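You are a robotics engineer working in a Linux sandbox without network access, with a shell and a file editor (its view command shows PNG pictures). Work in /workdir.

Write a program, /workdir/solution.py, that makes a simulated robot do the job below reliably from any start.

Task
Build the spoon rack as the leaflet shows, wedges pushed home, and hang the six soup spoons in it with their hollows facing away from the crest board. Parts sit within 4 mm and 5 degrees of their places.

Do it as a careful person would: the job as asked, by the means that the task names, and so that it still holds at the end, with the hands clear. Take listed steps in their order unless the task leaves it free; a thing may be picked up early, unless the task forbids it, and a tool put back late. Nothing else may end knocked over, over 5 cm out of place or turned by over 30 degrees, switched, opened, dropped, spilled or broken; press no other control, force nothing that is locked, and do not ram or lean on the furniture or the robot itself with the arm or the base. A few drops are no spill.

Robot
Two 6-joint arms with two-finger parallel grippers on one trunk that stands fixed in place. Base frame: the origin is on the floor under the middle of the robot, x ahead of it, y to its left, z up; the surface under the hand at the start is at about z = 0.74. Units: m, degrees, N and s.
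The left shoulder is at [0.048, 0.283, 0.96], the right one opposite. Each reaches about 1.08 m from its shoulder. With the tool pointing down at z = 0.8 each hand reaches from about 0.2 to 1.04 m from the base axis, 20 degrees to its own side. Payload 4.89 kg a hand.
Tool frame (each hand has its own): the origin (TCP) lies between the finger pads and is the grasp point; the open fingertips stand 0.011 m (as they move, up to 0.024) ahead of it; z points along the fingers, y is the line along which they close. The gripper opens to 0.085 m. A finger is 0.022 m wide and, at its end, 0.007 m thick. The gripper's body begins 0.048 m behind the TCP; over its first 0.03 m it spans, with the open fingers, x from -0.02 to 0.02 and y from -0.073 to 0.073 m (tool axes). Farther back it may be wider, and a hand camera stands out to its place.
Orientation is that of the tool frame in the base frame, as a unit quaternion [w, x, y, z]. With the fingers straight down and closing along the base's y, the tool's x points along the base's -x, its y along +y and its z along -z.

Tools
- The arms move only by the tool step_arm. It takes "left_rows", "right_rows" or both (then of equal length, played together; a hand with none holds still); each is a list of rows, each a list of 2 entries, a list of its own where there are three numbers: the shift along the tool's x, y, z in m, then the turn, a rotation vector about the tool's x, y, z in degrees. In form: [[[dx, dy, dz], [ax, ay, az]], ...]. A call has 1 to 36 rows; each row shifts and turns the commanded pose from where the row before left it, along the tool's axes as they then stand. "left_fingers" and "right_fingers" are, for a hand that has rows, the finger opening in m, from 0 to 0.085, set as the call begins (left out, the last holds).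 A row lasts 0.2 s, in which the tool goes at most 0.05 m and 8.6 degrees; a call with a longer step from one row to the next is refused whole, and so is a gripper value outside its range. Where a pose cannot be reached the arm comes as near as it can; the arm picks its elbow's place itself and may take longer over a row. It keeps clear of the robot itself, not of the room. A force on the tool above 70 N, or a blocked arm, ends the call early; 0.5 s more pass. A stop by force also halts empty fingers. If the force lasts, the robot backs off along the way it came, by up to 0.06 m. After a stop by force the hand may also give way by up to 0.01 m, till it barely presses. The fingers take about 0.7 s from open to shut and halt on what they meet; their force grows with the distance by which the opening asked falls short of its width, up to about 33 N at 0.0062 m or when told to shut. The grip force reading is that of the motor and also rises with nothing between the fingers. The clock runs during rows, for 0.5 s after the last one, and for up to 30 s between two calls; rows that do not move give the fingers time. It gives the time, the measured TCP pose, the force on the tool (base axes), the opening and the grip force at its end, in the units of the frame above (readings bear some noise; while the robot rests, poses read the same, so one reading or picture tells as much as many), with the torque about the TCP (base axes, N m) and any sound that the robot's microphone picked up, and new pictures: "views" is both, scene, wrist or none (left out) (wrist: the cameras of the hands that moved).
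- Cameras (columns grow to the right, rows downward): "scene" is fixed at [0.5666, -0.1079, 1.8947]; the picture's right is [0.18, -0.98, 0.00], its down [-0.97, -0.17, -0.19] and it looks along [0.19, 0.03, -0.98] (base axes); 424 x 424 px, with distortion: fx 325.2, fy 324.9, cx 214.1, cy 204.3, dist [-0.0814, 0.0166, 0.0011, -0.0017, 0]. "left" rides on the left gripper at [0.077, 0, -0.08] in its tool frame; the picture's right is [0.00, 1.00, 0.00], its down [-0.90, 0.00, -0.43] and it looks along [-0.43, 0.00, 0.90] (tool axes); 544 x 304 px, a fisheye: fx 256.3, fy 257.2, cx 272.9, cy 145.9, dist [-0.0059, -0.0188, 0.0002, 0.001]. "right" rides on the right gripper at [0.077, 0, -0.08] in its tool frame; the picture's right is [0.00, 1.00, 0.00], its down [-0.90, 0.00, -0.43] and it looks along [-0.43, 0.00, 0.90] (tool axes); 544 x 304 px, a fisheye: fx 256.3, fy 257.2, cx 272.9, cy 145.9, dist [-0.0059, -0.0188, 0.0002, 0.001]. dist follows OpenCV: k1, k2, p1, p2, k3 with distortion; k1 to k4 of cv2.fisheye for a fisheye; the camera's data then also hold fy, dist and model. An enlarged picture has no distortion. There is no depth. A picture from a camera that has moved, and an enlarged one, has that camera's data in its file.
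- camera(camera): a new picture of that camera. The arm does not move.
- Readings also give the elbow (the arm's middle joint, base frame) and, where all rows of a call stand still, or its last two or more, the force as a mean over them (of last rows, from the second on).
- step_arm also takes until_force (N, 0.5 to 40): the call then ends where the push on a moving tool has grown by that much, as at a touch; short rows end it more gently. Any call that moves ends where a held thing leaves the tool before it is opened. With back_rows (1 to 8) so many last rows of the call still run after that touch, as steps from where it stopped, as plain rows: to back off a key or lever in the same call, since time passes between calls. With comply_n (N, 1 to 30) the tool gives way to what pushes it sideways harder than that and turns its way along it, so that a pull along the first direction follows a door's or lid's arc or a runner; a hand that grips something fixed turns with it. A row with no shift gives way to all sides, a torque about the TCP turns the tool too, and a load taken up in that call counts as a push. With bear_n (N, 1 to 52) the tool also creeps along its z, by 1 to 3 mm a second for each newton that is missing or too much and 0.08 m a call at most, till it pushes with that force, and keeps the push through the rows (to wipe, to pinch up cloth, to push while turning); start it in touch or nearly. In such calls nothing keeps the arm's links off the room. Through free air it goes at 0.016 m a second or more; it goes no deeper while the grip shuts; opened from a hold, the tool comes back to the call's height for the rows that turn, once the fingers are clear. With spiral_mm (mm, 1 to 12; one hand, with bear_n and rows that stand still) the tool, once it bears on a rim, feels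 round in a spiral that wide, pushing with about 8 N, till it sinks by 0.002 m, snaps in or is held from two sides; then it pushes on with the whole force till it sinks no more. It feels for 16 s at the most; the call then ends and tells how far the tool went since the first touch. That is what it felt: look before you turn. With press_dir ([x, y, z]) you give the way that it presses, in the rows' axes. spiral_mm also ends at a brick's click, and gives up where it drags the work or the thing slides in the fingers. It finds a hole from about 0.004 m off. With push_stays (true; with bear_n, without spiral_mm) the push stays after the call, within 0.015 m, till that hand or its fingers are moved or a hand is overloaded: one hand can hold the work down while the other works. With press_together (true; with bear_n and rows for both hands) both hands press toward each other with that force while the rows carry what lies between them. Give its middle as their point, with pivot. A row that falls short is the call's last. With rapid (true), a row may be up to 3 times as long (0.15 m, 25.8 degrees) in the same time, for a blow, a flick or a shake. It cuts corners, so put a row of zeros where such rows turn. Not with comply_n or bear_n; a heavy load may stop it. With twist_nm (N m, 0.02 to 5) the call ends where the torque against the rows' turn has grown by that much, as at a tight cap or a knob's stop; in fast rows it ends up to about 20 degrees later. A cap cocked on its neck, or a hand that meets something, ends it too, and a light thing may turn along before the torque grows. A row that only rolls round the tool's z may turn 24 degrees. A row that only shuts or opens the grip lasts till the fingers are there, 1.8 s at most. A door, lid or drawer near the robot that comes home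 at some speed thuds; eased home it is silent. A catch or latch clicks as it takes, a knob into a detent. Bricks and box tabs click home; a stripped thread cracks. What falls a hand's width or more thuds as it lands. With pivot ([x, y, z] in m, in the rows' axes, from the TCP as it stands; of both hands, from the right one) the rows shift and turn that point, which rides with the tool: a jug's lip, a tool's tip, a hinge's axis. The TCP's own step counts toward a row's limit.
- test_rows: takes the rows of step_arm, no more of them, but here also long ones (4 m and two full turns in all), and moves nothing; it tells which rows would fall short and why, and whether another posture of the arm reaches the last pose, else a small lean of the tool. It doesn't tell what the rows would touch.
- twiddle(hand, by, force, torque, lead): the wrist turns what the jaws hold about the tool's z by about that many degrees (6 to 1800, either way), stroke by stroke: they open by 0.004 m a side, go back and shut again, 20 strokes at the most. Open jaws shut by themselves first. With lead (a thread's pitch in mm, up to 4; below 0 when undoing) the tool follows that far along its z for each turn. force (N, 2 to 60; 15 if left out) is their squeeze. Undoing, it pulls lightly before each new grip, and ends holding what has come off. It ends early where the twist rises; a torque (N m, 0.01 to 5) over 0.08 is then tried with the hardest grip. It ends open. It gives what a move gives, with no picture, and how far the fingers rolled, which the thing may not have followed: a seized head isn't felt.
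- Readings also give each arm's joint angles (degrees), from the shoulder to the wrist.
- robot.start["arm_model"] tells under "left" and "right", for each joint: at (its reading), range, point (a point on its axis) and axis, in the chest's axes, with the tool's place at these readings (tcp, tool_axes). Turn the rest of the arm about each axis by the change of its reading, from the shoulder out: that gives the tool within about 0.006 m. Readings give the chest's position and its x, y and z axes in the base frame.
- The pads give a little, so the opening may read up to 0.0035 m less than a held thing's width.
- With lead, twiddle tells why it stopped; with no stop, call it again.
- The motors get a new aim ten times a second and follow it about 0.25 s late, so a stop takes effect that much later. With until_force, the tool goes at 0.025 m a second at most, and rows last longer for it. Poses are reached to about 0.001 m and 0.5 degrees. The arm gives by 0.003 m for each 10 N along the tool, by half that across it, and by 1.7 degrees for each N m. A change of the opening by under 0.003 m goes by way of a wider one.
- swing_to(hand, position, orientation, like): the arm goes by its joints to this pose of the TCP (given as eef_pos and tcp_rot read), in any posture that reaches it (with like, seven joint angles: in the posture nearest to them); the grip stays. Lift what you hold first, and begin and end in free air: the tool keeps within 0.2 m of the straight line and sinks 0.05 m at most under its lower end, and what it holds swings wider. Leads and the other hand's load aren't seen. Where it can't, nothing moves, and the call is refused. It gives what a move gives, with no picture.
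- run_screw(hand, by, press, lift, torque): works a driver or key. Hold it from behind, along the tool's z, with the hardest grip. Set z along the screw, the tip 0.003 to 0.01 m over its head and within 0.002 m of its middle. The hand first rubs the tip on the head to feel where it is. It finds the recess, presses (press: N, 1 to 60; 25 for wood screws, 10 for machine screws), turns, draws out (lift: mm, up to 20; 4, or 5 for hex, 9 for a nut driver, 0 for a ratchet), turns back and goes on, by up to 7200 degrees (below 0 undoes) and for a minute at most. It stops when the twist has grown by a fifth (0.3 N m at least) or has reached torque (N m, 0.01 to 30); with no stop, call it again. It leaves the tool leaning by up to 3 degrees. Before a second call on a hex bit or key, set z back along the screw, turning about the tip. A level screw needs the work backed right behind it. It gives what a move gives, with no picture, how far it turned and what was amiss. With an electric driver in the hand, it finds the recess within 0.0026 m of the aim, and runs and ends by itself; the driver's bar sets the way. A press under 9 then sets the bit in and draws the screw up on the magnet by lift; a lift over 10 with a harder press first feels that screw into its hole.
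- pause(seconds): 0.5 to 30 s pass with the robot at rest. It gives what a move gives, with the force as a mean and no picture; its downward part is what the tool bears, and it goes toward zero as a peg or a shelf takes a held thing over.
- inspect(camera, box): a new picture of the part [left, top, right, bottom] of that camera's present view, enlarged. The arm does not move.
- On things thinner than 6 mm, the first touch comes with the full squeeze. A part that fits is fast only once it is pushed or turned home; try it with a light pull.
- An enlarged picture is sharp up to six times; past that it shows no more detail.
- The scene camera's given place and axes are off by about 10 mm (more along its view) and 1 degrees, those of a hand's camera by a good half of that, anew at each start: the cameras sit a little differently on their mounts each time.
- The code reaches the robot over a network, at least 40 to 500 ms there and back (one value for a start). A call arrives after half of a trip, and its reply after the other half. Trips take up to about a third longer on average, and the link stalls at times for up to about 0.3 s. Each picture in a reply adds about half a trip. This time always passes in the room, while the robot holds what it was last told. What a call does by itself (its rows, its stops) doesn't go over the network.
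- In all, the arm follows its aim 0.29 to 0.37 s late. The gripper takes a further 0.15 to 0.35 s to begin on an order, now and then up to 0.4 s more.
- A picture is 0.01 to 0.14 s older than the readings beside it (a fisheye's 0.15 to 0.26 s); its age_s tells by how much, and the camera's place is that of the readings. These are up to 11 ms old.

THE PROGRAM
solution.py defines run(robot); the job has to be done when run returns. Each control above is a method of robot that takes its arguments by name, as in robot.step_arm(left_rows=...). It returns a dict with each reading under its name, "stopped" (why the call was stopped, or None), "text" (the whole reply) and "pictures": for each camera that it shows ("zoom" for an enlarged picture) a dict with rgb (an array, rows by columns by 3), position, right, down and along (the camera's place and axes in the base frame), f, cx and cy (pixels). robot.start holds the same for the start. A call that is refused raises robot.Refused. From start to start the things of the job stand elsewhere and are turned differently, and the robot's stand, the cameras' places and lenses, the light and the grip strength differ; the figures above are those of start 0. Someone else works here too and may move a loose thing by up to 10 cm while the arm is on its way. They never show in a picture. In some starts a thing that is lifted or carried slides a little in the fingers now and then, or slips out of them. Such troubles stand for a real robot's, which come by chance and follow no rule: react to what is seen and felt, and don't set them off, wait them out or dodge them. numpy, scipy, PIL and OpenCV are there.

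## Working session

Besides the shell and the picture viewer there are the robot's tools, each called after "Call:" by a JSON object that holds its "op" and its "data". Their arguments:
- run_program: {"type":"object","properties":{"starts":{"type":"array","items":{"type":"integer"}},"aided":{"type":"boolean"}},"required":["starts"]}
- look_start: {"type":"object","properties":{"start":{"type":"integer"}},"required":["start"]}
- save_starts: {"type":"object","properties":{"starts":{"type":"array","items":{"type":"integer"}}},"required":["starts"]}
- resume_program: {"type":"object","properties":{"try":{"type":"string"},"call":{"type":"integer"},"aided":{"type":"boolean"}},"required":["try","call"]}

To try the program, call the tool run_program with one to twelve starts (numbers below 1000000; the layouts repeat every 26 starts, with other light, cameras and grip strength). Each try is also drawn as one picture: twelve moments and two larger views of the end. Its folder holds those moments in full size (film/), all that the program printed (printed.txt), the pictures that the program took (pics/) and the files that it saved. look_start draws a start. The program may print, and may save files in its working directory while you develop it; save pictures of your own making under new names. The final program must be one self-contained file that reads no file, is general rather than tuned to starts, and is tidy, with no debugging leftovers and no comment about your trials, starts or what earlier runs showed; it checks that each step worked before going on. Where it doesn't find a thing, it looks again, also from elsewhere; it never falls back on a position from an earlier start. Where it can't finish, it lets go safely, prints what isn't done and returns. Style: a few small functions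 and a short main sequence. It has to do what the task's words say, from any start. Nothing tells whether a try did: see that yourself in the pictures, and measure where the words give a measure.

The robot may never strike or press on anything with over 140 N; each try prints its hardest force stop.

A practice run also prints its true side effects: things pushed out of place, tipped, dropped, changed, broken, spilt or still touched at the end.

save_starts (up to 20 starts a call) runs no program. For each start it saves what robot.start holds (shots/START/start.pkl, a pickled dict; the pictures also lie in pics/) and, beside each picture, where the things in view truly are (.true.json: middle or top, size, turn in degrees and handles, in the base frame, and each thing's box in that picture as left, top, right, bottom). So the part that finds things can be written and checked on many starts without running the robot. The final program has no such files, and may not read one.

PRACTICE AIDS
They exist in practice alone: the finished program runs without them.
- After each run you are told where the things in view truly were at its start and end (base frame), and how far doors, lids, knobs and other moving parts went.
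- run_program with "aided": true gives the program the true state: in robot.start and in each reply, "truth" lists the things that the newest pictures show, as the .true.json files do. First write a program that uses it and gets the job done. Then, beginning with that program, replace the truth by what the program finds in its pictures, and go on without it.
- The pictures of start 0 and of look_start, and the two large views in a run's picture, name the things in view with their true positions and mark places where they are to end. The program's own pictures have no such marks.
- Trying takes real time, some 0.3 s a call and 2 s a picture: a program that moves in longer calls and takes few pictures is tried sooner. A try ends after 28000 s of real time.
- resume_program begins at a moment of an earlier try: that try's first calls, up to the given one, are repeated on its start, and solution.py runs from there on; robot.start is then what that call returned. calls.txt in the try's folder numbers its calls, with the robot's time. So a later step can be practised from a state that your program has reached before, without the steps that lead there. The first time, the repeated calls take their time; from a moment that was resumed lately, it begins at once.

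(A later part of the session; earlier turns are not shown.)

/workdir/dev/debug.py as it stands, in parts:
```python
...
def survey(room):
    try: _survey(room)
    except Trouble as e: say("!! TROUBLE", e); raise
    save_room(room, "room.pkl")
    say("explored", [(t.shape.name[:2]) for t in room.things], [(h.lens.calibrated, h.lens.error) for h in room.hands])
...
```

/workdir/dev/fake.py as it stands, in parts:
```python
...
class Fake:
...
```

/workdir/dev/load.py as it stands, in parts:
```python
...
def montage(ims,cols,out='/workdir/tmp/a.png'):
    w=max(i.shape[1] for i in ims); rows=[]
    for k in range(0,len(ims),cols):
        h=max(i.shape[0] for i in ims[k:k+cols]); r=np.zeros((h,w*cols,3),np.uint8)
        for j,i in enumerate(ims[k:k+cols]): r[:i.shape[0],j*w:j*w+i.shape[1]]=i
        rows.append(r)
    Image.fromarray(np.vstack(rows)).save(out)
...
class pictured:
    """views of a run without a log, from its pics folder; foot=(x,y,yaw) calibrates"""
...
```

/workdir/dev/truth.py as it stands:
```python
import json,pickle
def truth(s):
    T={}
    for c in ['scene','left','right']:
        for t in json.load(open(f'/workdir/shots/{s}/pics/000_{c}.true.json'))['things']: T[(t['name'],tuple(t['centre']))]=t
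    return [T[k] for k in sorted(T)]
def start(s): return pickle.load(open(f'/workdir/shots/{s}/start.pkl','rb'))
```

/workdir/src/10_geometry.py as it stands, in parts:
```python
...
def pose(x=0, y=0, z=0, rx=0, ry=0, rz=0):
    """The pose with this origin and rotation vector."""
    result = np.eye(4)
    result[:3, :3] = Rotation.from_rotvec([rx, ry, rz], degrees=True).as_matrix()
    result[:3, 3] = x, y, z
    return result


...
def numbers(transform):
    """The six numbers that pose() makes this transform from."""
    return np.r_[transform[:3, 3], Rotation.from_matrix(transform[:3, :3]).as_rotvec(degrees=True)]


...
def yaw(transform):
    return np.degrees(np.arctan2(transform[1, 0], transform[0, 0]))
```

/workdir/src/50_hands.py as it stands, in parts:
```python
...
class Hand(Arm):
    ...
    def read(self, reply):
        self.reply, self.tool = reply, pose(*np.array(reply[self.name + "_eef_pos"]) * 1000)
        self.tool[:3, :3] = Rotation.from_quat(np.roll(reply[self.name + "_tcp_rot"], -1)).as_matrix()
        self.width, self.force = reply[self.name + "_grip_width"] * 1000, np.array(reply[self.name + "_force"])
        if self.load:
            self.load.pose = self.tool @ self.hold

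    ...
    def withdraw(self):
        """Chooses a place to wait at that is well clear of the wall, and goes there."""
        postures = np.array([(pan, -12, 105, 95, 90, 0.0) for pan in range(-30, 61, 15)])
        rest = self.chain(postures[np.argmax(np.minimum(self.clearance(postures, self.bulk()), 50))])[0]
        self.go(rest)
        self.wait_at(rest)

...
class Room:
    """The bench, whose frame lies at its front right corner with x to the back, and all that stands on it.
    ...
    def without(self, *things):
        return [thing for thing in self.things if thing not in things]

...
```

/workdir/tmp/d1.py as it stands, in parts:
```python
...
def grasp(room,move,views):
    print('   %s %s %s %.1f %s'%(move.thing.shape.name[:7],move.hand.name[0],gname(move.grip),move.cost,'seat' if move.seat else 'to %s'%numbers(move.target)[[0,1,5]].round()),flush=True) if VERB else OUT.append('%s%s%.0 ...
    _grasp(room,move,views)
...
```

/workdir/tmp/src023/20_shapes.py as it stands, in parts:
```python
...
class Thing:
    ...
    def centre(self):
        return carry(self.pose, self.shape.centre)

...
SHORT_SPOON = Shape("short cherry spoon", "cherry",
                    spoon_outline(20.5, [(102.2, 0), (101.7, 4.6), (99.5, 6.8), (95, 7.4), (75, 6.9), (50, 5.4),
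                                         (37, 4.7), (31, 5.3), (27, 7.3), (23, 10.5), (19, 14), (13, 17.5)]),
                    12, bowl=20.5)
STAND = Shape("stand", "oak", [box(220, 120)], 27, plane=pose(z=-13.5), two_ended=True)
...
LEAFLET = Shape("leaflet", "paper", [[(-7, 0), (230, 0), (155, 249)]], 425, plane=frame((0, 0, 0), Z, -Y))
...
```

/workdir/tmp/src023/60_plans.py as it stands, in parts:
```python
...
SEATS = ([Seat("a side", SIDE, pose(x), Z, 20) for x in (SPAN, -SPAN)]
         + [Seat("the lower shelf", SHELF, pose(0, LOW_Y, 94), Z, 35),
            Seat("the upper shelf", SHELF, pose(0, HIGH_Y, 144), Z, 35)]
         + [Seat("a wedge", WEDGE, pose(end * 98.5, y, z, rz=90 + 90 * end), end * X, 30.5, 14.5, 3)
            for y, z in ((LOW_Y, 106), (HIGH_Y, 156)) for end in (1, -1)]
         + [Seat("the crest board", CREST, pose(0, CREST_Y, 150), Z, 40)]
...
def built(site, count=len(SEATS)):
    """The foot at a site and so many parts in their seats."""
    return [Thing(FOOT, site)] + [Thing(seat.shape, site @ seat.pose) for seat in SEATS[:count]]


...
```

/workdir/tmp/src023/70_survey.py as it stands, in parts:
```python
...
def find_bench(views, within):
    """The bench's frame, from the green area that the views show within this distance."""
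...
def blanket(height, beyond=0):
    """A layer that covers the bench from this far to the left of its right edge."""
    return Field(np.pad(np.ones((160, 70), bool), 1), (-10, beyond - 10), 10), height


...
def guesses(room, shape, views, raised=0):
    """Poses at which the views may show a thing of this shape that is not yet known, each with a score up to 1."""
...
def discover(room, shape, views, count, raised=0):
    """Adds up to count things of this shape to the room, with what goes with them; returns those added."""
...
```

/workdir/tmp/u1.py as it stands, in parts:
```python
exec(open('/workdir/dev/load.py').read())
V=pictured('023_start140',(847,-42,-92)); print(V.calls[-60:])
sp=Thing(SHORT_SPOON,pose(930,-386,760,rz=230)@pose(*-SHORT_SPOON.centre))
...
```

View /workdir/tmp/a.png

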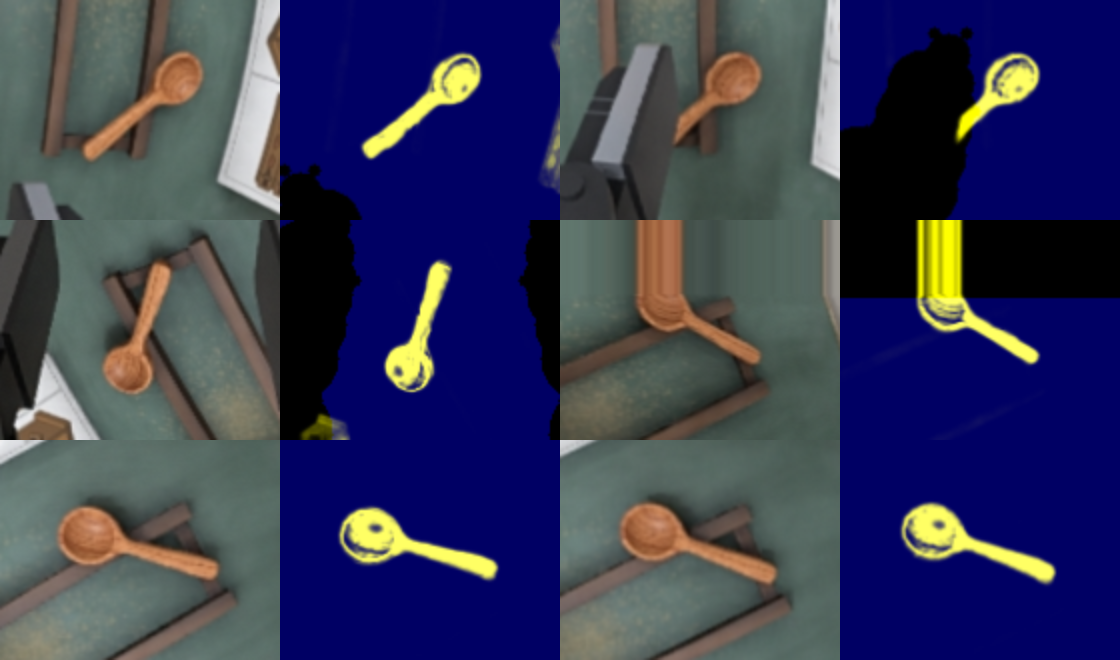

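```bash
cd /workdir; export OMP_NUM_THREADS=1 OPENBLAS_NUM_THREADS=1; cat >> dev/load.py <<'E'
def replay_survey(run,s):
    """survey on the recorded pictures; afterwards look_at gives V[V.next], ..."""
    global look_at
    V=pictured(run); room=Room(Fake(s%26)); V.next=2; V.width=85
    for h in room.hands: h.lens=V.lenses[h.name]
    def look_at(*a,**k): V.next+=1; return V[V.next-1]
    room.bench=find_bench(V[2:9],800); room.layers=[blanket(265)]
    for h in room.hands: h.withdraw()
    survey(room); V.width=40
    return room,V
def listing(room): return ' '.join('%s%s%.0f'%(t.shape.name[:5],t.centre.round().astype(int),yaw(t.pose)) for t in room.things if not t.seat)
E
cat > tmp/u2.py <<'E'
exec(open('/workdir/dev/load.py').read())
room,V=replay_survey('023_start140',140); print(V.next,room.length,numbers(room.bench),listing(room))
B=built(pose(846,-41,762,rz=-92),14)
for t,seat in zip(B[1:],SEATS): t.seat=seat
room.things=B+[t for t in room.things if t.shape in (STAND,LEAFLET)]; room.rack=B
views=V[231:238]
for dropped in (0,1):
    if dropped: room.dropped.add(SHORT_SPOON)
    print([(round(s,2),numbers(w).round()) for s,w in guesses(room,SHORT_SPOON,views)[:5]])
    f=discover(room,SHORT_SPOON,views,1); print([numbers(t.pose) for t in f]); room.things=room.without(*f)
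print([(i,V.calls[i]) for i in range(140,len(V),8)])
montage([cv2.resize(v.picture['rgb'],None,fx=.5,fy=.5) for v in V[146:186]],5)
E
python3 tmp/u2.py
```

```text
20 1153 [ 590. -565.  740.    0.    0.    0.] foot[847 -41 751]88 stand[885 237 754]-86 side[887 237 852]-86 side[893 157 852]-86 crest[879 317 791]4 leafl[1167 -350  865]81 shelf[721  -2 763]93 shelf[648  13 762]91 long [ 685 -377  762]-1 long [ 709 -298  761]175 long [ 702 -529  754]-47 short[ 914 -226  762]-163 short[ 930 -493  751]-1 spoon[ 892 -327  743]95 rest'[ 892 -327  747]95 spoon[ 708 -375  743]85 rest'[ 708 -375  747]85 wedge[777 257 746]-126 wedge[682 285 746]135 wedge[888 430 746]50 wedge[680 212 747]140
[(np.float32(0.5), array([ 953., -357.,  756.,   -0.,   -0., -128.]))]
[]
[(np.float32(0.5), array([ 953., -357.,  756.,   -0.,   -0., -128.]))]
[]
[(140, 532), (148, 565), (156, 599), (164, 616), (172, 643), (180, 661), (188, 679), (196, 698), (204, 714), (212, 731), (220, 749), (228, 768), (236, 784), (244, 801), (252, 819), (260, 836)]
```

View /workdir/tmp/a.png

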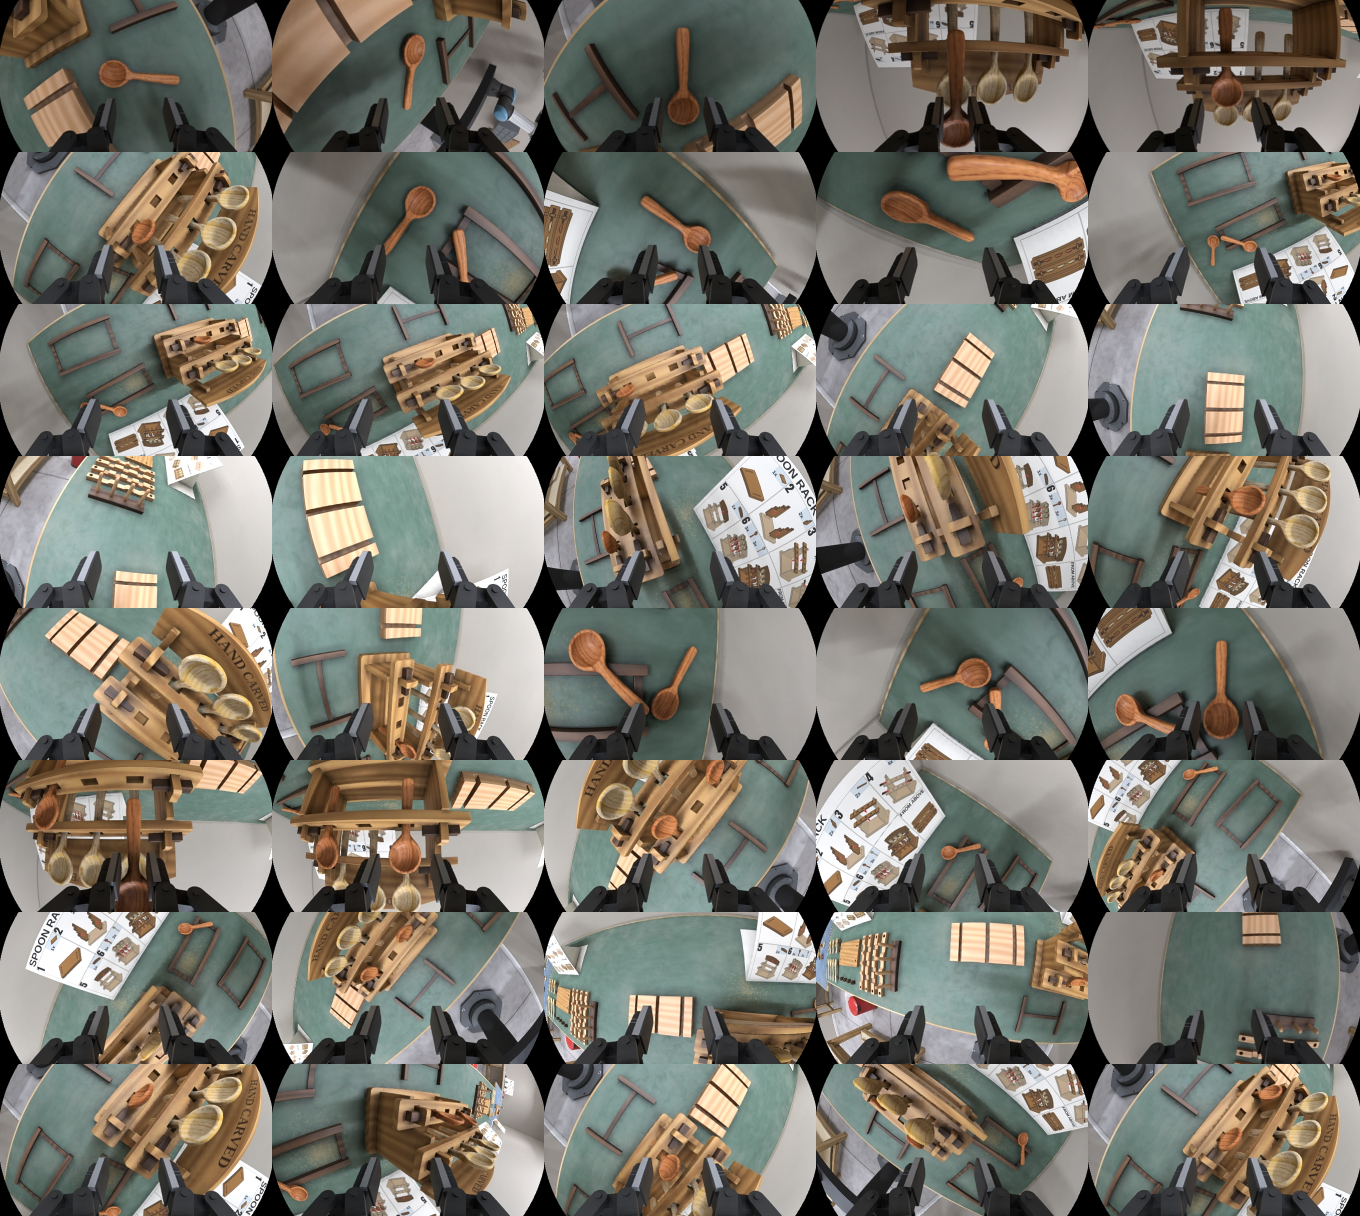

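```bash
cd /workdir; ls; wc -l src/*.py; cat src/70_survey.py
```

```text
dev
pics
runs
shots
solution.py
src
start0
tmp
   112 src/10_geometry.py
   176 src/20_shapes.py
   255 src/30_vision.py
    87 src/40_arms.py
   264 src/50_hands.py
    32 src/55_views.py
   361 src/60_plans.py
   221 src/70_survey.py
   429 src/80_tasks.py
    13 src/90_main.py
  1950 total
# ---------------------------------------------------------------- finding things

CELL, CORNER = 2, np.array([-40, -40])
LEVEL = (7, 7, 0.01, 0.01, 0.01, 2.5)
# For each shape: its outline's height over the bench, how far a first guess may be off, and the merit that it needs.
GUESSES = {FOOT: (22, UNCALIBRATED, 1.3), STAND: (27, UNCALIBRATED, 1.05), LEAFLET_HEM: (1, LEVEL, 0.75),
           SHELF: (22, (4, 4, 6, 2, 3, 2), 0.9), WEDGE: (12, (4, 4, 1, 1, 1, 5), 1.25),
           LONG_SPOON: (22, (4, 4, 6, 10, 5, 3), 1.1), SHORT_SPOON: (22, (4, 4, 6, 10, 6, 4), 1.1),
           **dict.fromkeys(FOOTPRINTS.values(), (1, (9, 9, 0.01, 0.01, 0.01, 4), 0.9)),
           **dict.fromkeys(RESTS, (6, (1.5, 1.5, 0.01, 0.01, 0.01, 1.5), 0.8))}
LOOSE = {SHELF: 2, LONG_SPOON: 3, SHORT_SPOON: 3, **dict.fromkeys(RESTS, 1), WEDGE: 4}
COUNTS = {SIDE: 2, CREST: 1, **LOOSE}
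UNDERLAYS = (*RESTS, *RESTS.values())


def find_bench(views, within):
    """The bench's frame, from the green area that the views show within this distance."""
    points = lattice((-200, -1500), (1900, 1700), 5, BENCH)
    green = np.zeros(points.shape[:2], bool)
    for view in views:
        near = norm(points - view.eye, axis=-1) < within
        green |= (sample(view.usable * view.likeness("bench"), view.pixels(points)) > 0.6) & near
    green = ndimage.binary_opening(green, np.ones((4, 4)))
    if green.sum() < 4000:
        raise Trouble("the bench is not in view")
    labels = ndimage.label(ndimage.binary_dilation(green, iterations=20))[0] * green
    spots = points[labels == np.argmax(np.bincount(labels[green]))]
    hull = spots[spatial.ConvexHull(spots[:, :2]).vertices]
    turn = pose(rz=min(np.arange(-90, 90, 0.5), key=lambda angle: np.ptp(hull @ heading(angle))))
    return turn @ pose(*carry(inv(turn), hull).min(0))


def blanket(height, beyond=0):
    """A layer that covers the bench from this far to the left of its right edge."""
    return Field(np.pad(np.ones((160, 70), bool), 1), (-10, beyond - 10), 10), height


def overview(room, offset=0):
    """Views of the bench from high above."""
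    spots = zip(itertools.cycle((150 + offset, 400 - offset)), range(150, 1051, 150))
    return [look_at(room.hands, carry(room.bench, (x, y, 0)), 430) for x, y in spots]


def fill_gaps(room, views):
    """Adds views of the largest parts of the bench top that these do not show."""
    points, large = carry(room.bench, lattice((0, 0), (550, room.length), 10, 8)), room.standing()
    unseen = ndimage.binary_erosion(np.min([thing.distance(points) for thing in large], 0) > 0)
    for _ in range(3):
        depths = ndimage.distance_transform_edt(unseen & (plan_view(views, "bench", points, large)[1] < 0))
        if depths.max() < 2:
            break
        target = points.reshape(-1, 3)[depths.argmax()]
        unseen &= norm(points - target, axis=-1) > 60
        views.append(look_at(room.hands, target, 380))


def bench_points(room, level):
    return carry(room.bench, lattice(CORNER, (700, room.length), CELL, level))


def variants(room, thing):
    """Poses that are easily mistaken for the thing's; there are more where it may have fallen."""
    shape, fallen = thing.shape, thing.shape in room.dropped or thing.shape is WEDGE
    ends = [pose(), pose(rz=180)] if shape in (WEDGE, STAND, LEAFLET, SIDE) else [pose()]
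    rolls = [pose(rx=angle) for angle in (0, 22, -22, 44, -44)] if shape.bowl or fallen and shape is SHELF else [pose()]
    rolls += [lying @ pose(rx=angle) for lying in OVERTURNED.get(shape, ())[:fallen]
              for angle in ((0, 20, -20) if shape.bowl else (0,))]
    return [thing.pose] * (len(rolls) > 2) + [levelled(thing.pose) @ end @ rolled for end in ends for rolled in rolls]


def leeway(room, shape):
    """How far a first guess at the pose of a thing of this shape may be off."""
    return np.maximum(GUESSES[shape][1], (0, 0, 5, 6, 6, 0)) if shape in room.dropped else GUESSES[shape][1]


def afloat(room, thing):
    """How far a part seems to lie above the bench, rest or board that bears it; below zero if it seems sunk in."""
    points = carry(thing.pose, thing.shape.points)
    gaps = [other.distance(points).min() for other in room.without(thing) if other.shape not in SMALL]
    return min(gaps + [points[:, 2].min() - BENCH])


def best_fit(room, things, views, starts, spread, borne=False, pivot=None):
    """Fits things that lie together from each of several poses for the first of them; keeps the best fit.

    A fit's merit is its support; with borne, it is less if the fit leaves the thing afloat or sunk.
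    """
    parts, fits = [inv(things[0].pose) @ thing.pose for thing in things], []
    for start in starts:
        for thing, part in zip(things, parts):
            thing.pose = start @ part
        fits.append(Fit(things, views, spread, room.things, pivot))
        fits[-1].merit = fits[-1].support - (0.04 * max(abs(afloat(room, things[0])) - 1.5, 0) if borne else 0)
    best = max(fits, key=lambda fit: fit.merit)
    best.place(best.state)
    return best


def nearest(views, thing, count):
    return sorted(views, key=lambda view: norm(view.eye - thing.centre))[:count]


def runs_on(image, x, y, angle):
    """From 0 to 1, how far a strip of walnut seems to run on past an end of a wedge that lies so in a plan view."""
    ends = ((x, y) + np.outer([-36, -31, 31, 36], heading(angle)[:2])) / CELL
    return abs(sample(image, ends.reshape(2, 2, 2))).mean(1).max()


def guesses(room, shape, views, raised=0):
    """Poses at which the views may show a thing of this shape that is not yet known, each with a score up to 1."""
    level = GUESSES[shape][0] + raised
    image = plan_view(views, shape.material, bench_points(room, level), room.things)[0]
    if shape in (STAND, *FOOTPRINTS.values()):
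        green = plan_view(views, "bench", bench_points(room, 0), room.things)[1]
        image = np.where(green < 0, -1, np.sqrt((1 - green) * np.maximum(image, 0)))
    found = [(score - 0.4 * (runs_on(image, x, y, angle) if shape is WEDGE else 0),
              room.bench @ pose(*CORNER + (x, y), level - shape.thick / 2, rz=angle) @ pose(*-shape.centre))
             for score, x, y, angle in matches(shape, image, CELL)]
    return sorted(found, key=lambda guess: -guess[0])


def overlaps(things, thing):
    """Whether the thing would lie where one of these does."""
    spine = carry(thing.pose, (thing.shape.balls[:, :3] + thing.shape.centre) / 2)
    return any((other.distance(spine) < 2).mean() > 0.15 for other in things)


def lacking(room, shape):
    """How many things of this shape have yet to be found."""
    return COUNTS[shape] - sum(thing.shape is shape for thing in room.things)


def discover(room, shape, views, count, raised=0):
    """Adds up to count things of this shape to the room, with what goes with them; returns those added."""
    found, added = [], []
    for score, where in guesses(room, shape, views, raised)[:count + 4] if count > 0 else []:
        things = [Thing(part, where @ offset) for part, offset in GROUPS.get(shape, [(shape, pose())])]
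        starts = [where] if shape.bowl and shape not in room.dropped else variants(room, things[0])
        near = nearest(views, things[0], 1 if shape in (FOOT, STAND, LEAFLET_HEM) else 3)
        fit = best_fit(room, things, near, starts, leeway(room, shape))
        if not raised or abs(afloat(room, things[0])) < 5:
            found.append((score + fit.support, things))
    for merit, things in sorted(found, key=lambda entry: -entry[0]):
        if merit > GUESSES[shape][2] and count and (shape in RESTS or not overlaps(room.things, things[0])):
            room.things, added, count = room.things + things, added + things, count - 1
    return added


def insist(room, shape, views):
    """Finds the one thing of this shape, with more views if need be."""
    for offset in (120, 250, None):
        things = discover(room, shape, views, 1)
        if things or offset is None:
            break
        views += overview(room, offset)
    if not things:
        raise Trouble(f"the {shape.name} was not found")
    return things


def working_length(room, views):
    """How far from the bench's right edge the first large thing to the left of the stand lies."""
    green = plan_view(views, "bench", bench_points(room, 0), room.things)[1]
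    solid = ndimage.binary_opening((green[:, 30:280] >= 0) & (green[:, 30:280] < 0.3), np.ones((12, 30)))
    places = CORNER[1] + CELL * np.flatnonzero(solid.any(1))
    return min(places[places > carry(inv(room.bench), room.stock[0].centre)[1] + 130], default=room.length) - 5


def shown(room, thing, views):
    """Whether the views show the thing where it is thought to be."""
    return Fit([Thing(thing.shape, thing.pose)], nearest(views, thing, 3), [1.5] * 6, room.without(thing)).support > 0.6


def take_stock(room, views):
    """Finds the parts that lie about or have fallen on something, and the rests and other clutter between them."""
    fill_gaps(room, views)
    shapes = [shape for shape in COUNTS if shape in LOOSE or shape in room.dropped]
    doubtful = [thing for thing in room.things
                if thing.shape in shapes and not thing.seat and not shown(room, thing, views)]
    room.things = kept = [thing for thing in room.without(*doubtful) if thing.shape not in UNDERLAYS]
    for raised, shape in itertools.product((0, -10, 22, 115, 165), shapes):
        if raised <= 0 or shape in room.dropped:
            discover(room, FOOTPRINTS.get(shape, shape), views, lacking(room, shape), raised)
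    for thing in doubtful:
        if lacking(room, thing.shape) and not overlaps(room.without(*kept), thing):
            room.things = room.things + [thing]
    room.stock = [thing for thing in room.stock if thing in room.things]
    points, low = bench_points(room, 12), [thing for thing in room.things if thing.shape in SMALL + UNDERLAYS]
    walnut = plan_view(views, "walnut", points, room.without(*low))[0]
    clutter = ndimage.binary_opening(abs(walnut) > 0.5, np.ones((3, 3)))
    for thing in low + room.standing():
        clutter &= thing.distance(points) > (12 if thing.shape in UNDERLAYS else 7)
    room.layers = [blanket(130, room.length), (Field(clutter, CORNER, CELL), 11)]


def orient(room, pictures):
    """Finds the bench in the first pictures, and draws the arms clear of its wall."""
    views = [View(pictures["scene"], Lens(pictures["scene"]))] + [hand.view(pictures[hand.name]) for hand in room.hands]
    room.bench, room.layers = find_bench(views, 3000), [blanket(265)]
    for hand in room.hands:
        hand.withdraw()


def survey(room):
    """Finds all that is on the bench, and calibrates the hand cameras on the foot."""
    room.things, room.layers, room.length = [], [blanket(265)], 1400
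    views, close = overview(room), []
    room.bench = find_bench(views, 800)
    room.rack, room.stock, leaflet = (insist(room, shape, views) for shape in (FOOT, STAND, LEAFLET_HEM))
    room.length = working_length(room, views)
    room.layers = [blanket(130, room.length), blanket(45)]
    for hand in room.hands:
        if len(vantages(hand, room.rack[0].centre, 250, [], 0)) > 5:
            for _ in range(5):
                close.append(look_at([hand], room.rack[0].centre, 250, [v for v in close if v.lens is hand.lens], 75))
    if calibrate(views + close, room.rack[0]) > 0.4 or not room.working():
        raise Trouble("the views of the foot do not agree")
    room.bench, room.wall = find_bench(views, 800), 30
    best_fit(room, room.stock, nearest(views + close, room.stock[0], 5), [flat(room.stock[0].pose, STAND.thick)], LEVEL)
    Fit(leaflet, nearest(views, leaflet[0], 3), LEVEL, room.things)
    take_stock(room, views)
```

```bash
cd /workdir; cat src/80_tasks.py src/90_main.py
```

```text
# ---------------------------------------------------------------- handling a part

def fit_loose(room, thing, views, starts, spread):
    """Fits a loose part; one that seems to lie level on the bench or on a rest's rails is laid quite flat there."""
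    spoon = thing.shape.bowl > 0
    fit = best_fit(room, [thing], views, starts, spread, spoon)
    lying = laid(thing.shape, thing.pose, 14 * (spoon and thing.centre[2] > BENCH + 16))
    height = thing.centre[2] - carry(lying, thing.shape.centre)[2]
    favour = 0.2 - 0.02 * abs(height) - 0.008 * apart(lying, thing.pose)[1]
    if favour > 0.02:
        level = best_fit(room, [thing], views, [lying], np.array(LEVEL) / 4, spoon, shifted(pose(), thing.centre))
        fit = level if level.merit + favour > fit.merit else fit
        fit.place(fit.state)
    if spoon:
        thing.pose = shifted(thing.pose, -Z * np.clip(afloat(room, thing), -1.5, 2))
    thing.awry = abs(roll(thing.pose)) > 12
    return fit


def locate(room, thing, hands):
    """Looks at a thing from two sides and corrects its pose; returns the views."""
    views, known = [], thing.pose
    for _ in range(2):
        views.append(look_at(hands, thing.centre, 130 + thing.shape.radius, views))
    if thing in room.rack:
        fit = best_fit(room, room.rack, views, [flat(known, FOOT.thick)], LEVEL)
    elif thing in room.stock:
        Fit(room.stock, views, LEVEL, room.things)
        known, fit = thing.pose, Fit([thing], views, (0.5, 0.5, 0.3, 0.3, 0.3, 0.3), room.things)
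    elif thing.shape in FOOTPRINTS:
        fit = best_fit(room, [thing], views, variants(room, thing), LEVEL)
    else:
        for base, rails in zip(room.things, room.things[1:]):
            if base.shape in RESTS and base.distance(thing.centre) < 100:
                Fit([base, rails], views, GUESSES[base.shape][1], room.things)
        fit = fit_loose(room, thing, views, variants(room, thing), leeway(room, thing.shape))
    if fit.support < (0.42 if thing.shape.bowl else 0.5):
        thing.pose = known
        if thing.shape in LOOSE:
            room.things = room.without(thing)
        else:
            room.dropped.add(thing.shape)
        raise Trouble(f"the {thing.shape.name} is not where it was")
    return views


def grasp(room, move, views):
    """Grips a thing, after a last look from close by."""
    hand, thing, grip = move.hand, move.thing, move.grip
    hand.go(thing.pose @ grip.pose @ pose(z=-BACK), grip.opening)
    view = hand.look()
    last = Fit([Thing(thing.shape, thing.pose)], [view], (1, 1, 1, 0.7, 0.7, 0.7), room.without(thing))
    if last.seen > 10 and last.support < 0.3:
        raise Trouble(f"the {thing.shape.name} has been moved")
    if thing in room.rack:
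        Fit([thing], views + [view], np.array(LEVEL) / 6, room.things)
    elif thing.shape in LOOSE:
        fit_loose(room, thing, views + [view], [thing.pose], [1.5] * 6)
    goal = thing.pose @ grip.pose
    if not (hand.settle(goal @ pose(z=-14), 0.5 if thing.shape is FOOT else 1, pose(z=20))
            or hand.shift(goal[:3, 2] * 14, 3, until_force=5)):
        hand.settle(goal, 1, pose(z=20))
    shut(room, move)


def shut(room, move):
    """Shuts the fingers on the thing that lies between them, and checks that they hold it."""
    hand, thing, grip, goal = move.hand, move.thing, move.grip, move.thing.pose @ move.grip.pose
    short = (inv(hand.tool) @ goal)[2, 3] > 3.5
    if not short:
        hand.grip(0)
    least = grip.width if thing.shape is WEDGE and not grip.rough else grip.width - 5
    if short or not least < hand.width < grip.width + (9 if grip.rough else 4):
        room.misses.append(goal)
        hand.release(grip.opening)
        raise Trouble(f"the fingers did not get hold of the {thing.shape.name}")
    hand.adopt(thing, grip)
    thing.origin, thing.awry = thing.pose, thing.awry or grip.rough
    room.stock = [other for other in room.stock if other is not thing]


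def rake(room, thing):
    """Draws a small part to where it can be gripped, if the shut fingertips reach its top."""
    for _, hand, tool, shift in sorted(rakes(room, thing), key=lambda option: option[0])[:1]:
        hand.grip(0)
        hand.go(shifted(tool, 20 * Z))
        hand.settle(shifted(tool, 6 * Z), 1)
        hand.shift(-16 * Z, 1, until_force=2)
        rows = [hand.aim] * 8 + between(hand.aim, shifted(hand.aim, shift), 3)
        hand.follow(rows, bear_n=5, press_dir=(-hand.aim[2, :3]).tolist())
        hand.aim, thing.pose = hand.tool, shifted(thing.pose, shift)
        hand.shift(20 * Z, 5)


def take(room, plan, move):
    """Takes a thing up, unless it is held already; plan gives the move anew once the thing has been looked at."""
    thing, views = move.thing, []
    if thing not in room.loads():
        views = locate(room, thing, [move.hand] if np.isfinite(move.cost) else room.working())
        move = plan(thing)
    if np.isinf(move.cost):
        if views and thing.shape in SMALL:
            rake(room, thing)
        raise Trouble(f"no grip brings the {thing.shape.name} nearer to its place")
    if views:
        grasp(room, move, views)
        move.hand.shift(LIFT, 6)
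    return move


def put_down(hand, target):
    """Lowers the load at a pose till it is borne, and lets go."""
    thing, goal = hand.load, target @ inv(hand.hold)
    hand.go(shifted(goal, LIFT))
    hand.shift(Z * (goal[2, 3] - hand.tool[2, 3] - 2), 3, until_force=3)
    hand.release(hand.grasp.width + 22)
    thing.pose = laid(thing.shape, target) if thing.shape in LOOSE else target
    thing.awry, thing.relays = False, thing.relays + 1


def check_hold(room, hand, view):
    """Corrects a shelf's pose in the hand from a view of it."""
    thing, fits = hand.load, []
    for spread in ((2, 0.4, 2, 1.5, 2.5, 1.5), (5, 0.6, 5, 2, 9, 2)):
        thing.pose = hand.tool @ hand.hold
        fits.append(Fit([thing], [view], spread, room.things, hand.tool))
    fit = fits[1] if fits[1].support > fits[0].support + 0.12 else fits[0]
    fit.place(fit.state)
    if fit.support > 0.5:
        hand.hold = inv(hand.tool) @ thing.pose
    thing.pose = hand.tool @ hand.hold


def askew(room, hand, view):
    """Whether the view shows that a small part has turned in the fingers."""
    thing, spread = hand.load, (0.7, 0.4, 0.7, 1, 5 if hand.load.shape.bowl else 1.5, 1)
    fit = Fit([Thing(thing.shape, thing.pose)], [view], spread, room.without(thing), hand.tool @ pose(z=17))
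    return fit.seen > 20 and (fit.support < 0.48 or abs(fit.state[4]) > 5)


def check_rack(room, views, spread):
    """Corrects the rack's pose from views of its boards, or of the foot alone till both sides stand."""
    boards = [thing for thing in room.rack if thing.shape not in SMALL] if len(room.rack) > 2 else room.rack[:1]
    fit = Fit(boards, views, np.array(LEVEL) * spread / LEVEL[0], room.things)
    if fit.seen * fit.support < 110 or fit.support < 0.33:
        fit.place(np.zeros(6))
    if fit.seen > 30 and fit.support < 0.33:
        raise Trouble("the rack is not where it was")
    for thing in room.rack:
        thing.pose = thing.pose if thing in boards else fit.motion @ thing.pose


def seated_tool(room, move, hold, shift):
    """The tool's pose with the move's part, so held, at this shift from where it is to be let go."""
    return room.rack[0].pose @ pose(*shift) @ move.seat.release @ move.target @ inv(hold)


def standing_out(room, move):
    """How far each point of the load is yet from where it is to be let go, along its way in."""
    site, seat = room.rack[0].pose, move.seat
    return carry(move.thing.pose - site @ seat.release @ move.target, seat.shape.balls[:, :3]) @ site[:3, :3] @ seat.out


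def peck(room, move, along, across):
    """Pushes the load at its seat's opening, shifted so far along and across the pads; tells whether it went in."""
    hand, seat, view = move.hand, move.seat, move.hand.look()
    if seat.shape is SHELF:
        check_hold(room, hand, view)
    elif seat.shape in SMALL and askew(room, hand, view):
        move.thing.awry = True
        raise Trouble(f"the {seat.shape.name} has turned in the fingers")
    check_rack(room, [view], 1.5)
    goal, out = seated_tool(room, move, hand.hold, 0 * Z), room.rack[0].pose[:3, :3] @ seat.out
    aside = 3 * Z if seat.shape is WEDGE else np.cross(goal[:3, 1], out) * along
    points = carry(hand.hold, seat.shape.balls[:, :3])
    lead = points @ goal[:3, :3].T @ out
    tip = pose(*points[lead < lead.min() + 1].mean(0))
    start = min(seat.depth + 7, standing_out(room, move).max())
    if not hand.settle(shifted(goal, out * start + aside + goal[:3, 1] * across), tip=tip):
        if seat.shape is WEDGE:
            hand.shift(-7.5 * Z, 0.5, until_force=1.5)
        hand.shift(-14 * out, 1.5, until_force=min(seat.force, 5))
        if seat.shape is SHELF:
            check_hold(room, hand, hand.look())
    if standing_out(room, move).max() < seat.depth - (1 if seat.shape is SIDE else 3):
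        hand.shift(-out * (standing_out(room, move).mean() + seat.beyond), 2, until_force=seat.force)
        if seat.shape is SHELF or standing_out(room, move).max() < 8:
            return True
    hand.shift(out * max(seat.depth + 12 - standing_out(room, move).min() if seat.shape is not CREST else 0, 8), 6)
    return False


def regrip(room, move):
    """Stands a side on the foot beside its slot, or the crest board in the forks, and grips it anew.

    That undoes any sliding in the fingers, which is hard to measure on a board that is seen edge on.
    """
    hand, thing, seat, grip = move.hand, move.thing, move.seat, move.grip
    aside, heights = (-0.12 * seat.pose[:3, 3], (20,)) if seat.shape is SIDE else (0 * X, (0, 15, 40))
    if seat.shape is SIDE or apart(hand.tool, seated_tool(room, move, hand.hold, 0 * Z))[0] > seat.depth + 12:
        hand.shift(LIFT, 6)
        hand.hold = inv(grip.hold) @ pose(z=-45)
        above = seated_tool(room, move, hand.hold, aside + (seat.depth + 10) * Z)
        hand.go(above)
        hand.settle(above, 1)
    hand.shift(-(seat.depth + 63 - heights[0]) * Z, 2.5, until_force=2.5)
    hand.load, along = None, abs(seat.shape.plane[:3, 0])
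    hand.grip(grip.width + 5)
    starts = [room.rack[0].pose @ pose(*aside + height * Z) @ seat.pose @ move.target for height in heights]
    view = hand.look()
    check_rack(room, [view], 4)
    best_fit(room, [thing], [view], starts, np.r_[(0.7 + 7 * along) * (1, 1, 0.01), along + 0.01])
    if seat.shape is CREST and standing_out(room, move).max() < 25:
        hand.release(grip.opening)
        grasp(room, move, locate(room, thing, [hand]))
    else:
        hand.settle(thing.pose @ grip.pose, 1)
        shut(room, move)
    hand.shift(Z * (12 if seat.shape is SIDE else 3), 4)


def feel_in(room, move):
    """Carries the load to its seat and feels for the opening; tells whether it went in."""
    hand, seat = move.hand, move.seat
    stage = seated_tool(room, move, hand.hold, seat.stage)
    if seat.shape in LOOSE:
        hand.go(stage)
    elif not hand.go(stage, until_force=2.5) and peck(room, move, 0, 0):
        return True
    for count, shifts in enumerate(seat.pecks):
        if seat.shape in FOOTPRINTS and count % 3 == 0:
            regrip(room, move)
        if peck(room, move, *shifts):
            return True
    return False


def insert(room, move):
    """Brings the load into its seat and lets go."""
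    hand, thing, seat = move.hand, move.thing, move.seat
    if not feel_in(room, move):
        hand.shift(room.rack[0].pose[:3, :3] @ (seat.stage - seat.out * (seat.depth + 12)))
        thing.awry = seat.shape in LOOSE
        room.dropped.add(seat.shape)
        raise Trouble(f"{seat.name} did not go in")
    hand.load, thing.pose, thing.seat = None, room.rack[0].pose @ seat.pose @ move.target, seat
    room.rack.append(thing)
    if seat.shape is WEDGE:
        hand.grip(move.grip.width + seat.spare)
        push_home(room, move)
    else:
        hand.release(move.grip.width + seat.spare)


def behind(room, move, distance):
    """The tool's pose with the shut fingers this far from touching the move's part in its seat."""
    hold, out = inv(move.grip.hold), move.seat.out
    tools = np.array([seated_tool(room, move, hold, far * out - 2 * Z) for far in range(-30, 90)])
    balls = placed(tools, gripper_balls(0))
    touching = (move.thing.distance(balls[..., :3]) < balls[..., 3]).any(1)
    return shifted(tools[np.flatnonzero(touching)[-1]], room.rack[0].pose[:3, :3] @ out * distance)


def push_home(room, move):
    """Pushes on a part in its seat with the shut fingers till it is tight."""
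    hand, out = move.hand, room.rack[0].pose[:3, :3] @ move.seat.out
    if not hand.settle(behind(room, move, 28), 1, pose(z=20)):
        hand.grip(0)
        hand.shift(-33 * out, 1, until_force=7 if move.seat.shape is WEDGE else 20)
    hand.shift(12 * out, 4)
    hand.shift(-BACK * hand.aim[:3, 2], 10)


# ---------------------------------------------------------------- checking the work

PLAY = {WEDGE: (3, 1, 1, 1, 1, 2), **dict.fromkeys(SPOONS, (4, 3, 3, 3, 6, 3))}


def at_home(room, thing, views):
    """Whether a part is all the way in its seat, by these views and as many more as it takes to tell."""
    spread = PLAY.get(thing.shape, (2, 2, 2, 1, 1, 1))
    for more in range(4):
        for _ in range(max(2 - len(views), more > 0)):
            views.append(look_at(room.working(), thing.centre, 230, views[-3:]))
            check_rack(room, views[-2:], 3)
        seated, out = thing.pose, room.rack[0].pose[:3, :3] @ thing.seat.out
        fit = best_fit(room, [thing], views[-2:], [shifted(seated, out * far) for far in (0, 6, 12, 18)], spread)
        home, thing.pose = thing.shape.bowl > 0 or (thing.pose - seated)[:3, 3] @ out < 2.2, seated
        if fit.support > 0.5 and (home and fit.seen > 35 or more > 1):
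            return home
    room.rack.remove(thing)
    room.dropped.add(thing.shape)
    thing.pose, thing.seat = thing.origin, None
    raise Trouble(f"the {thing.shape.name} is not in its place")


def verify(room, thing, views):
    """Checks by eye that a part is in its seat, and pushes it home again if it stands out."""
    seat = thing.seat
    for _ in range(4):
        if at_home(room, thing, views):
            return
        costs = GRIPS[seat.shape].costs + seating(room, room.without(thing), seat, room.rack[0].pose)
        move = Move(room, thing, costs, seat.shape.turns, seat)
        if np.isfinite(move.cost):
            move.hand.go(shifted(behind(room, move, 28), 25 * Z), 20)
            push_home(room, move)
        views.clear()
    print(f"{seat.name} may not be quite home")


def review(room, offset=0):
    """Looks the whole bench over again and finds the rack, the stand and, with empty hands, the loose parts anew."""
    views = overview(room, offset)
    for group in (room.rack, room.stock):
        starts = [group[0].pose]
        if Fit(group, nearest(views, group[0], 4), LEVEL, room.things).support < 0.45:
            room.things = room.without(*group)
            starts += [where @ turn for _, where in guesses(room, group[0].shape, views)[:3] for turn in FOOT.turns]
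            room.things += group
            best_fit(room, group, nearest(views, group[0], 4), starts, LEVEL)
    if not room.loads():
        take_stock(room, views)


# ---------------------------------------------------------------- the steps of the job

def move_aside(room, thing, things):
    """Lays a small part down at a spot that is free among these things, if it can be got there."""
    plan = functools.partial(relay_move, room, next(seat for seat in SEATS if seat.shape is thing.shape), things)
    move = plan(thing)
    if np.isfinite(move.cost):
        move = take(room, plan, move)
        put_down(move.hand, move.target)


def drag(room, way):
    """Drags the foot along as much of the way as one grip on the strip beside a slot allows."""
    foot, known = room.rack[0], GRIPS[FOOT]
    costs = known.costs + strains(room, room.without(foot), FOOT, way[:, None] @ known.poses, LIFT)
    costs = np.maximum.accumulate(costs)
    count = np.isfinite(costs).any((1, 2)).sum()
    if count < 2:
        raise Trouble("the foot cannot be dragged")
    move = Move(room, foot, costs[count - 1:count], way[count - 1:])
    hand = move.hand
    grasp(room, move, locate(room, foot, [hand]))
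    tools = [hand.aim, *way[1:count] @ inv(hand.hold) @ inv(hand.tool) @ hand.aim]
    hand.follow([tool for a, b in zip(tools, tools[1:]) for tool in between(a, b, 7, 2.5)])
    hand.release(move.grip.opening)
    locate(room, foot, [hand])


def place_foot(room):
    """Gets the foot to where all seats can be reached, with no small part in its way or shut in by the rack."""
    for _ in range(4):
        room.rack[0].pose = facing(room, room.rack[0].pose)
        way = way_to_site(room)
        passing = [Thing(FOOT, where) for where in way]
        things = built(facing(room, way[-1])) + passing + room.without(room.rack[0])
        swept = floor_plan(room, passing, False)
        for thing in sorted(small_things(room), key=lambda thing: thing not in room.loads()):
            blocking = len(way) > 1 and floor_gaps(room, swept, thing.shape, thing.pose) < 8
            shut_in = taking(room, things, thing).min() > 3 + taking(room, room.things, thing).min()
            if blocking or shut_in or thing in room.loads():
                move_aside(room, thing, things)
        if len(way) == 1:
            break
        drag(room, way)
    room.rack[0].pose = facing(room, room.rack[0].pose)


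def empty_seats(room, seats):
    return [seat for seat in seats if all(thing.seat is not seat for thing in room.rack)]


def fill(room, seat):
    """Brings a part into a seat, by way of free spots on the bench if need be."""
    for _ in range(4):
        parts = room.loads() or [thing for thing in room.things if thing.shape is seat.shape and not thing.seat]
        if not parts:
            room.dropped.add(seat.shape)
            raise Trouble(f"{seat.name} was not found")
        move = take(room, functools.partial(best_move, room, seat), best_move(room, seat, *parts))
        if move.seat:
            insert(room, move)
            return verify(room, move.thing, [move.hand.look()])
        put_down(move.hand, move.target)
    raise Trouble(f"{seat.name} could not be brought within reach")


def build(room, seats):
    """Checks all that is in the rack and fills those of these seats that are empty, till none is left."""
    while True:
        views = []
        for thing in [] if room.loads() else room.rack[1:]:
            verify(room, thing, views)
        if not empty_seats(room, seats):
            return
        for seat in empty_seats(room, seats):
            fill(room, seat)


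def persist(room, step, *arguments):
    """Does a step; after trouble, looks the bench over and takes it up again, eight times at most for one part."""
    setbacks = []
    while True:
        try:
            if setbacks and step is not survey:
                review(room, (0, 120, 250)[len(setbacks) % 3])
            return step(room, *arguments)
        except Trouble as trouble:
            setbacks.append(len(room.rack))
            if setbacks.count(len(room.rack)) > 8:
                raise
            print(f"{trouble}; looking again")


def finish(room):
    """Puts back what is still held, draws the hands clear and tells what is not done."""
    for hand in sorted(room.hands, key=Hand.resting):
        try:
            if hand.load:
                put_down(hand, hand.load.origin)
            hand.go(hand.rest)
        except (Trouble, hand.robot.Refused) as trouble:
            print(trouble)
    missing = [seat.name for seat in empty_seats(room, SEATS)]
    print("not in the rack: " + ", ".join(missing) if missing else "the rack is built and the spoons hang in it")
def run(robot):
    room = Room(robot)
    try:
        orient(room, robot.start["pictures"])
        persist(room, survey)
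        persist(room, place_foot)
        persist(room, build, SEATS[:4])
        persist(room, review)
        persist(room, build, SEATS[:8])
        persist(room, build, SEATS)
    except (Trouble, robot.Refused) as trouble:
        print("giving up:", trouble)
    finish(room)
```

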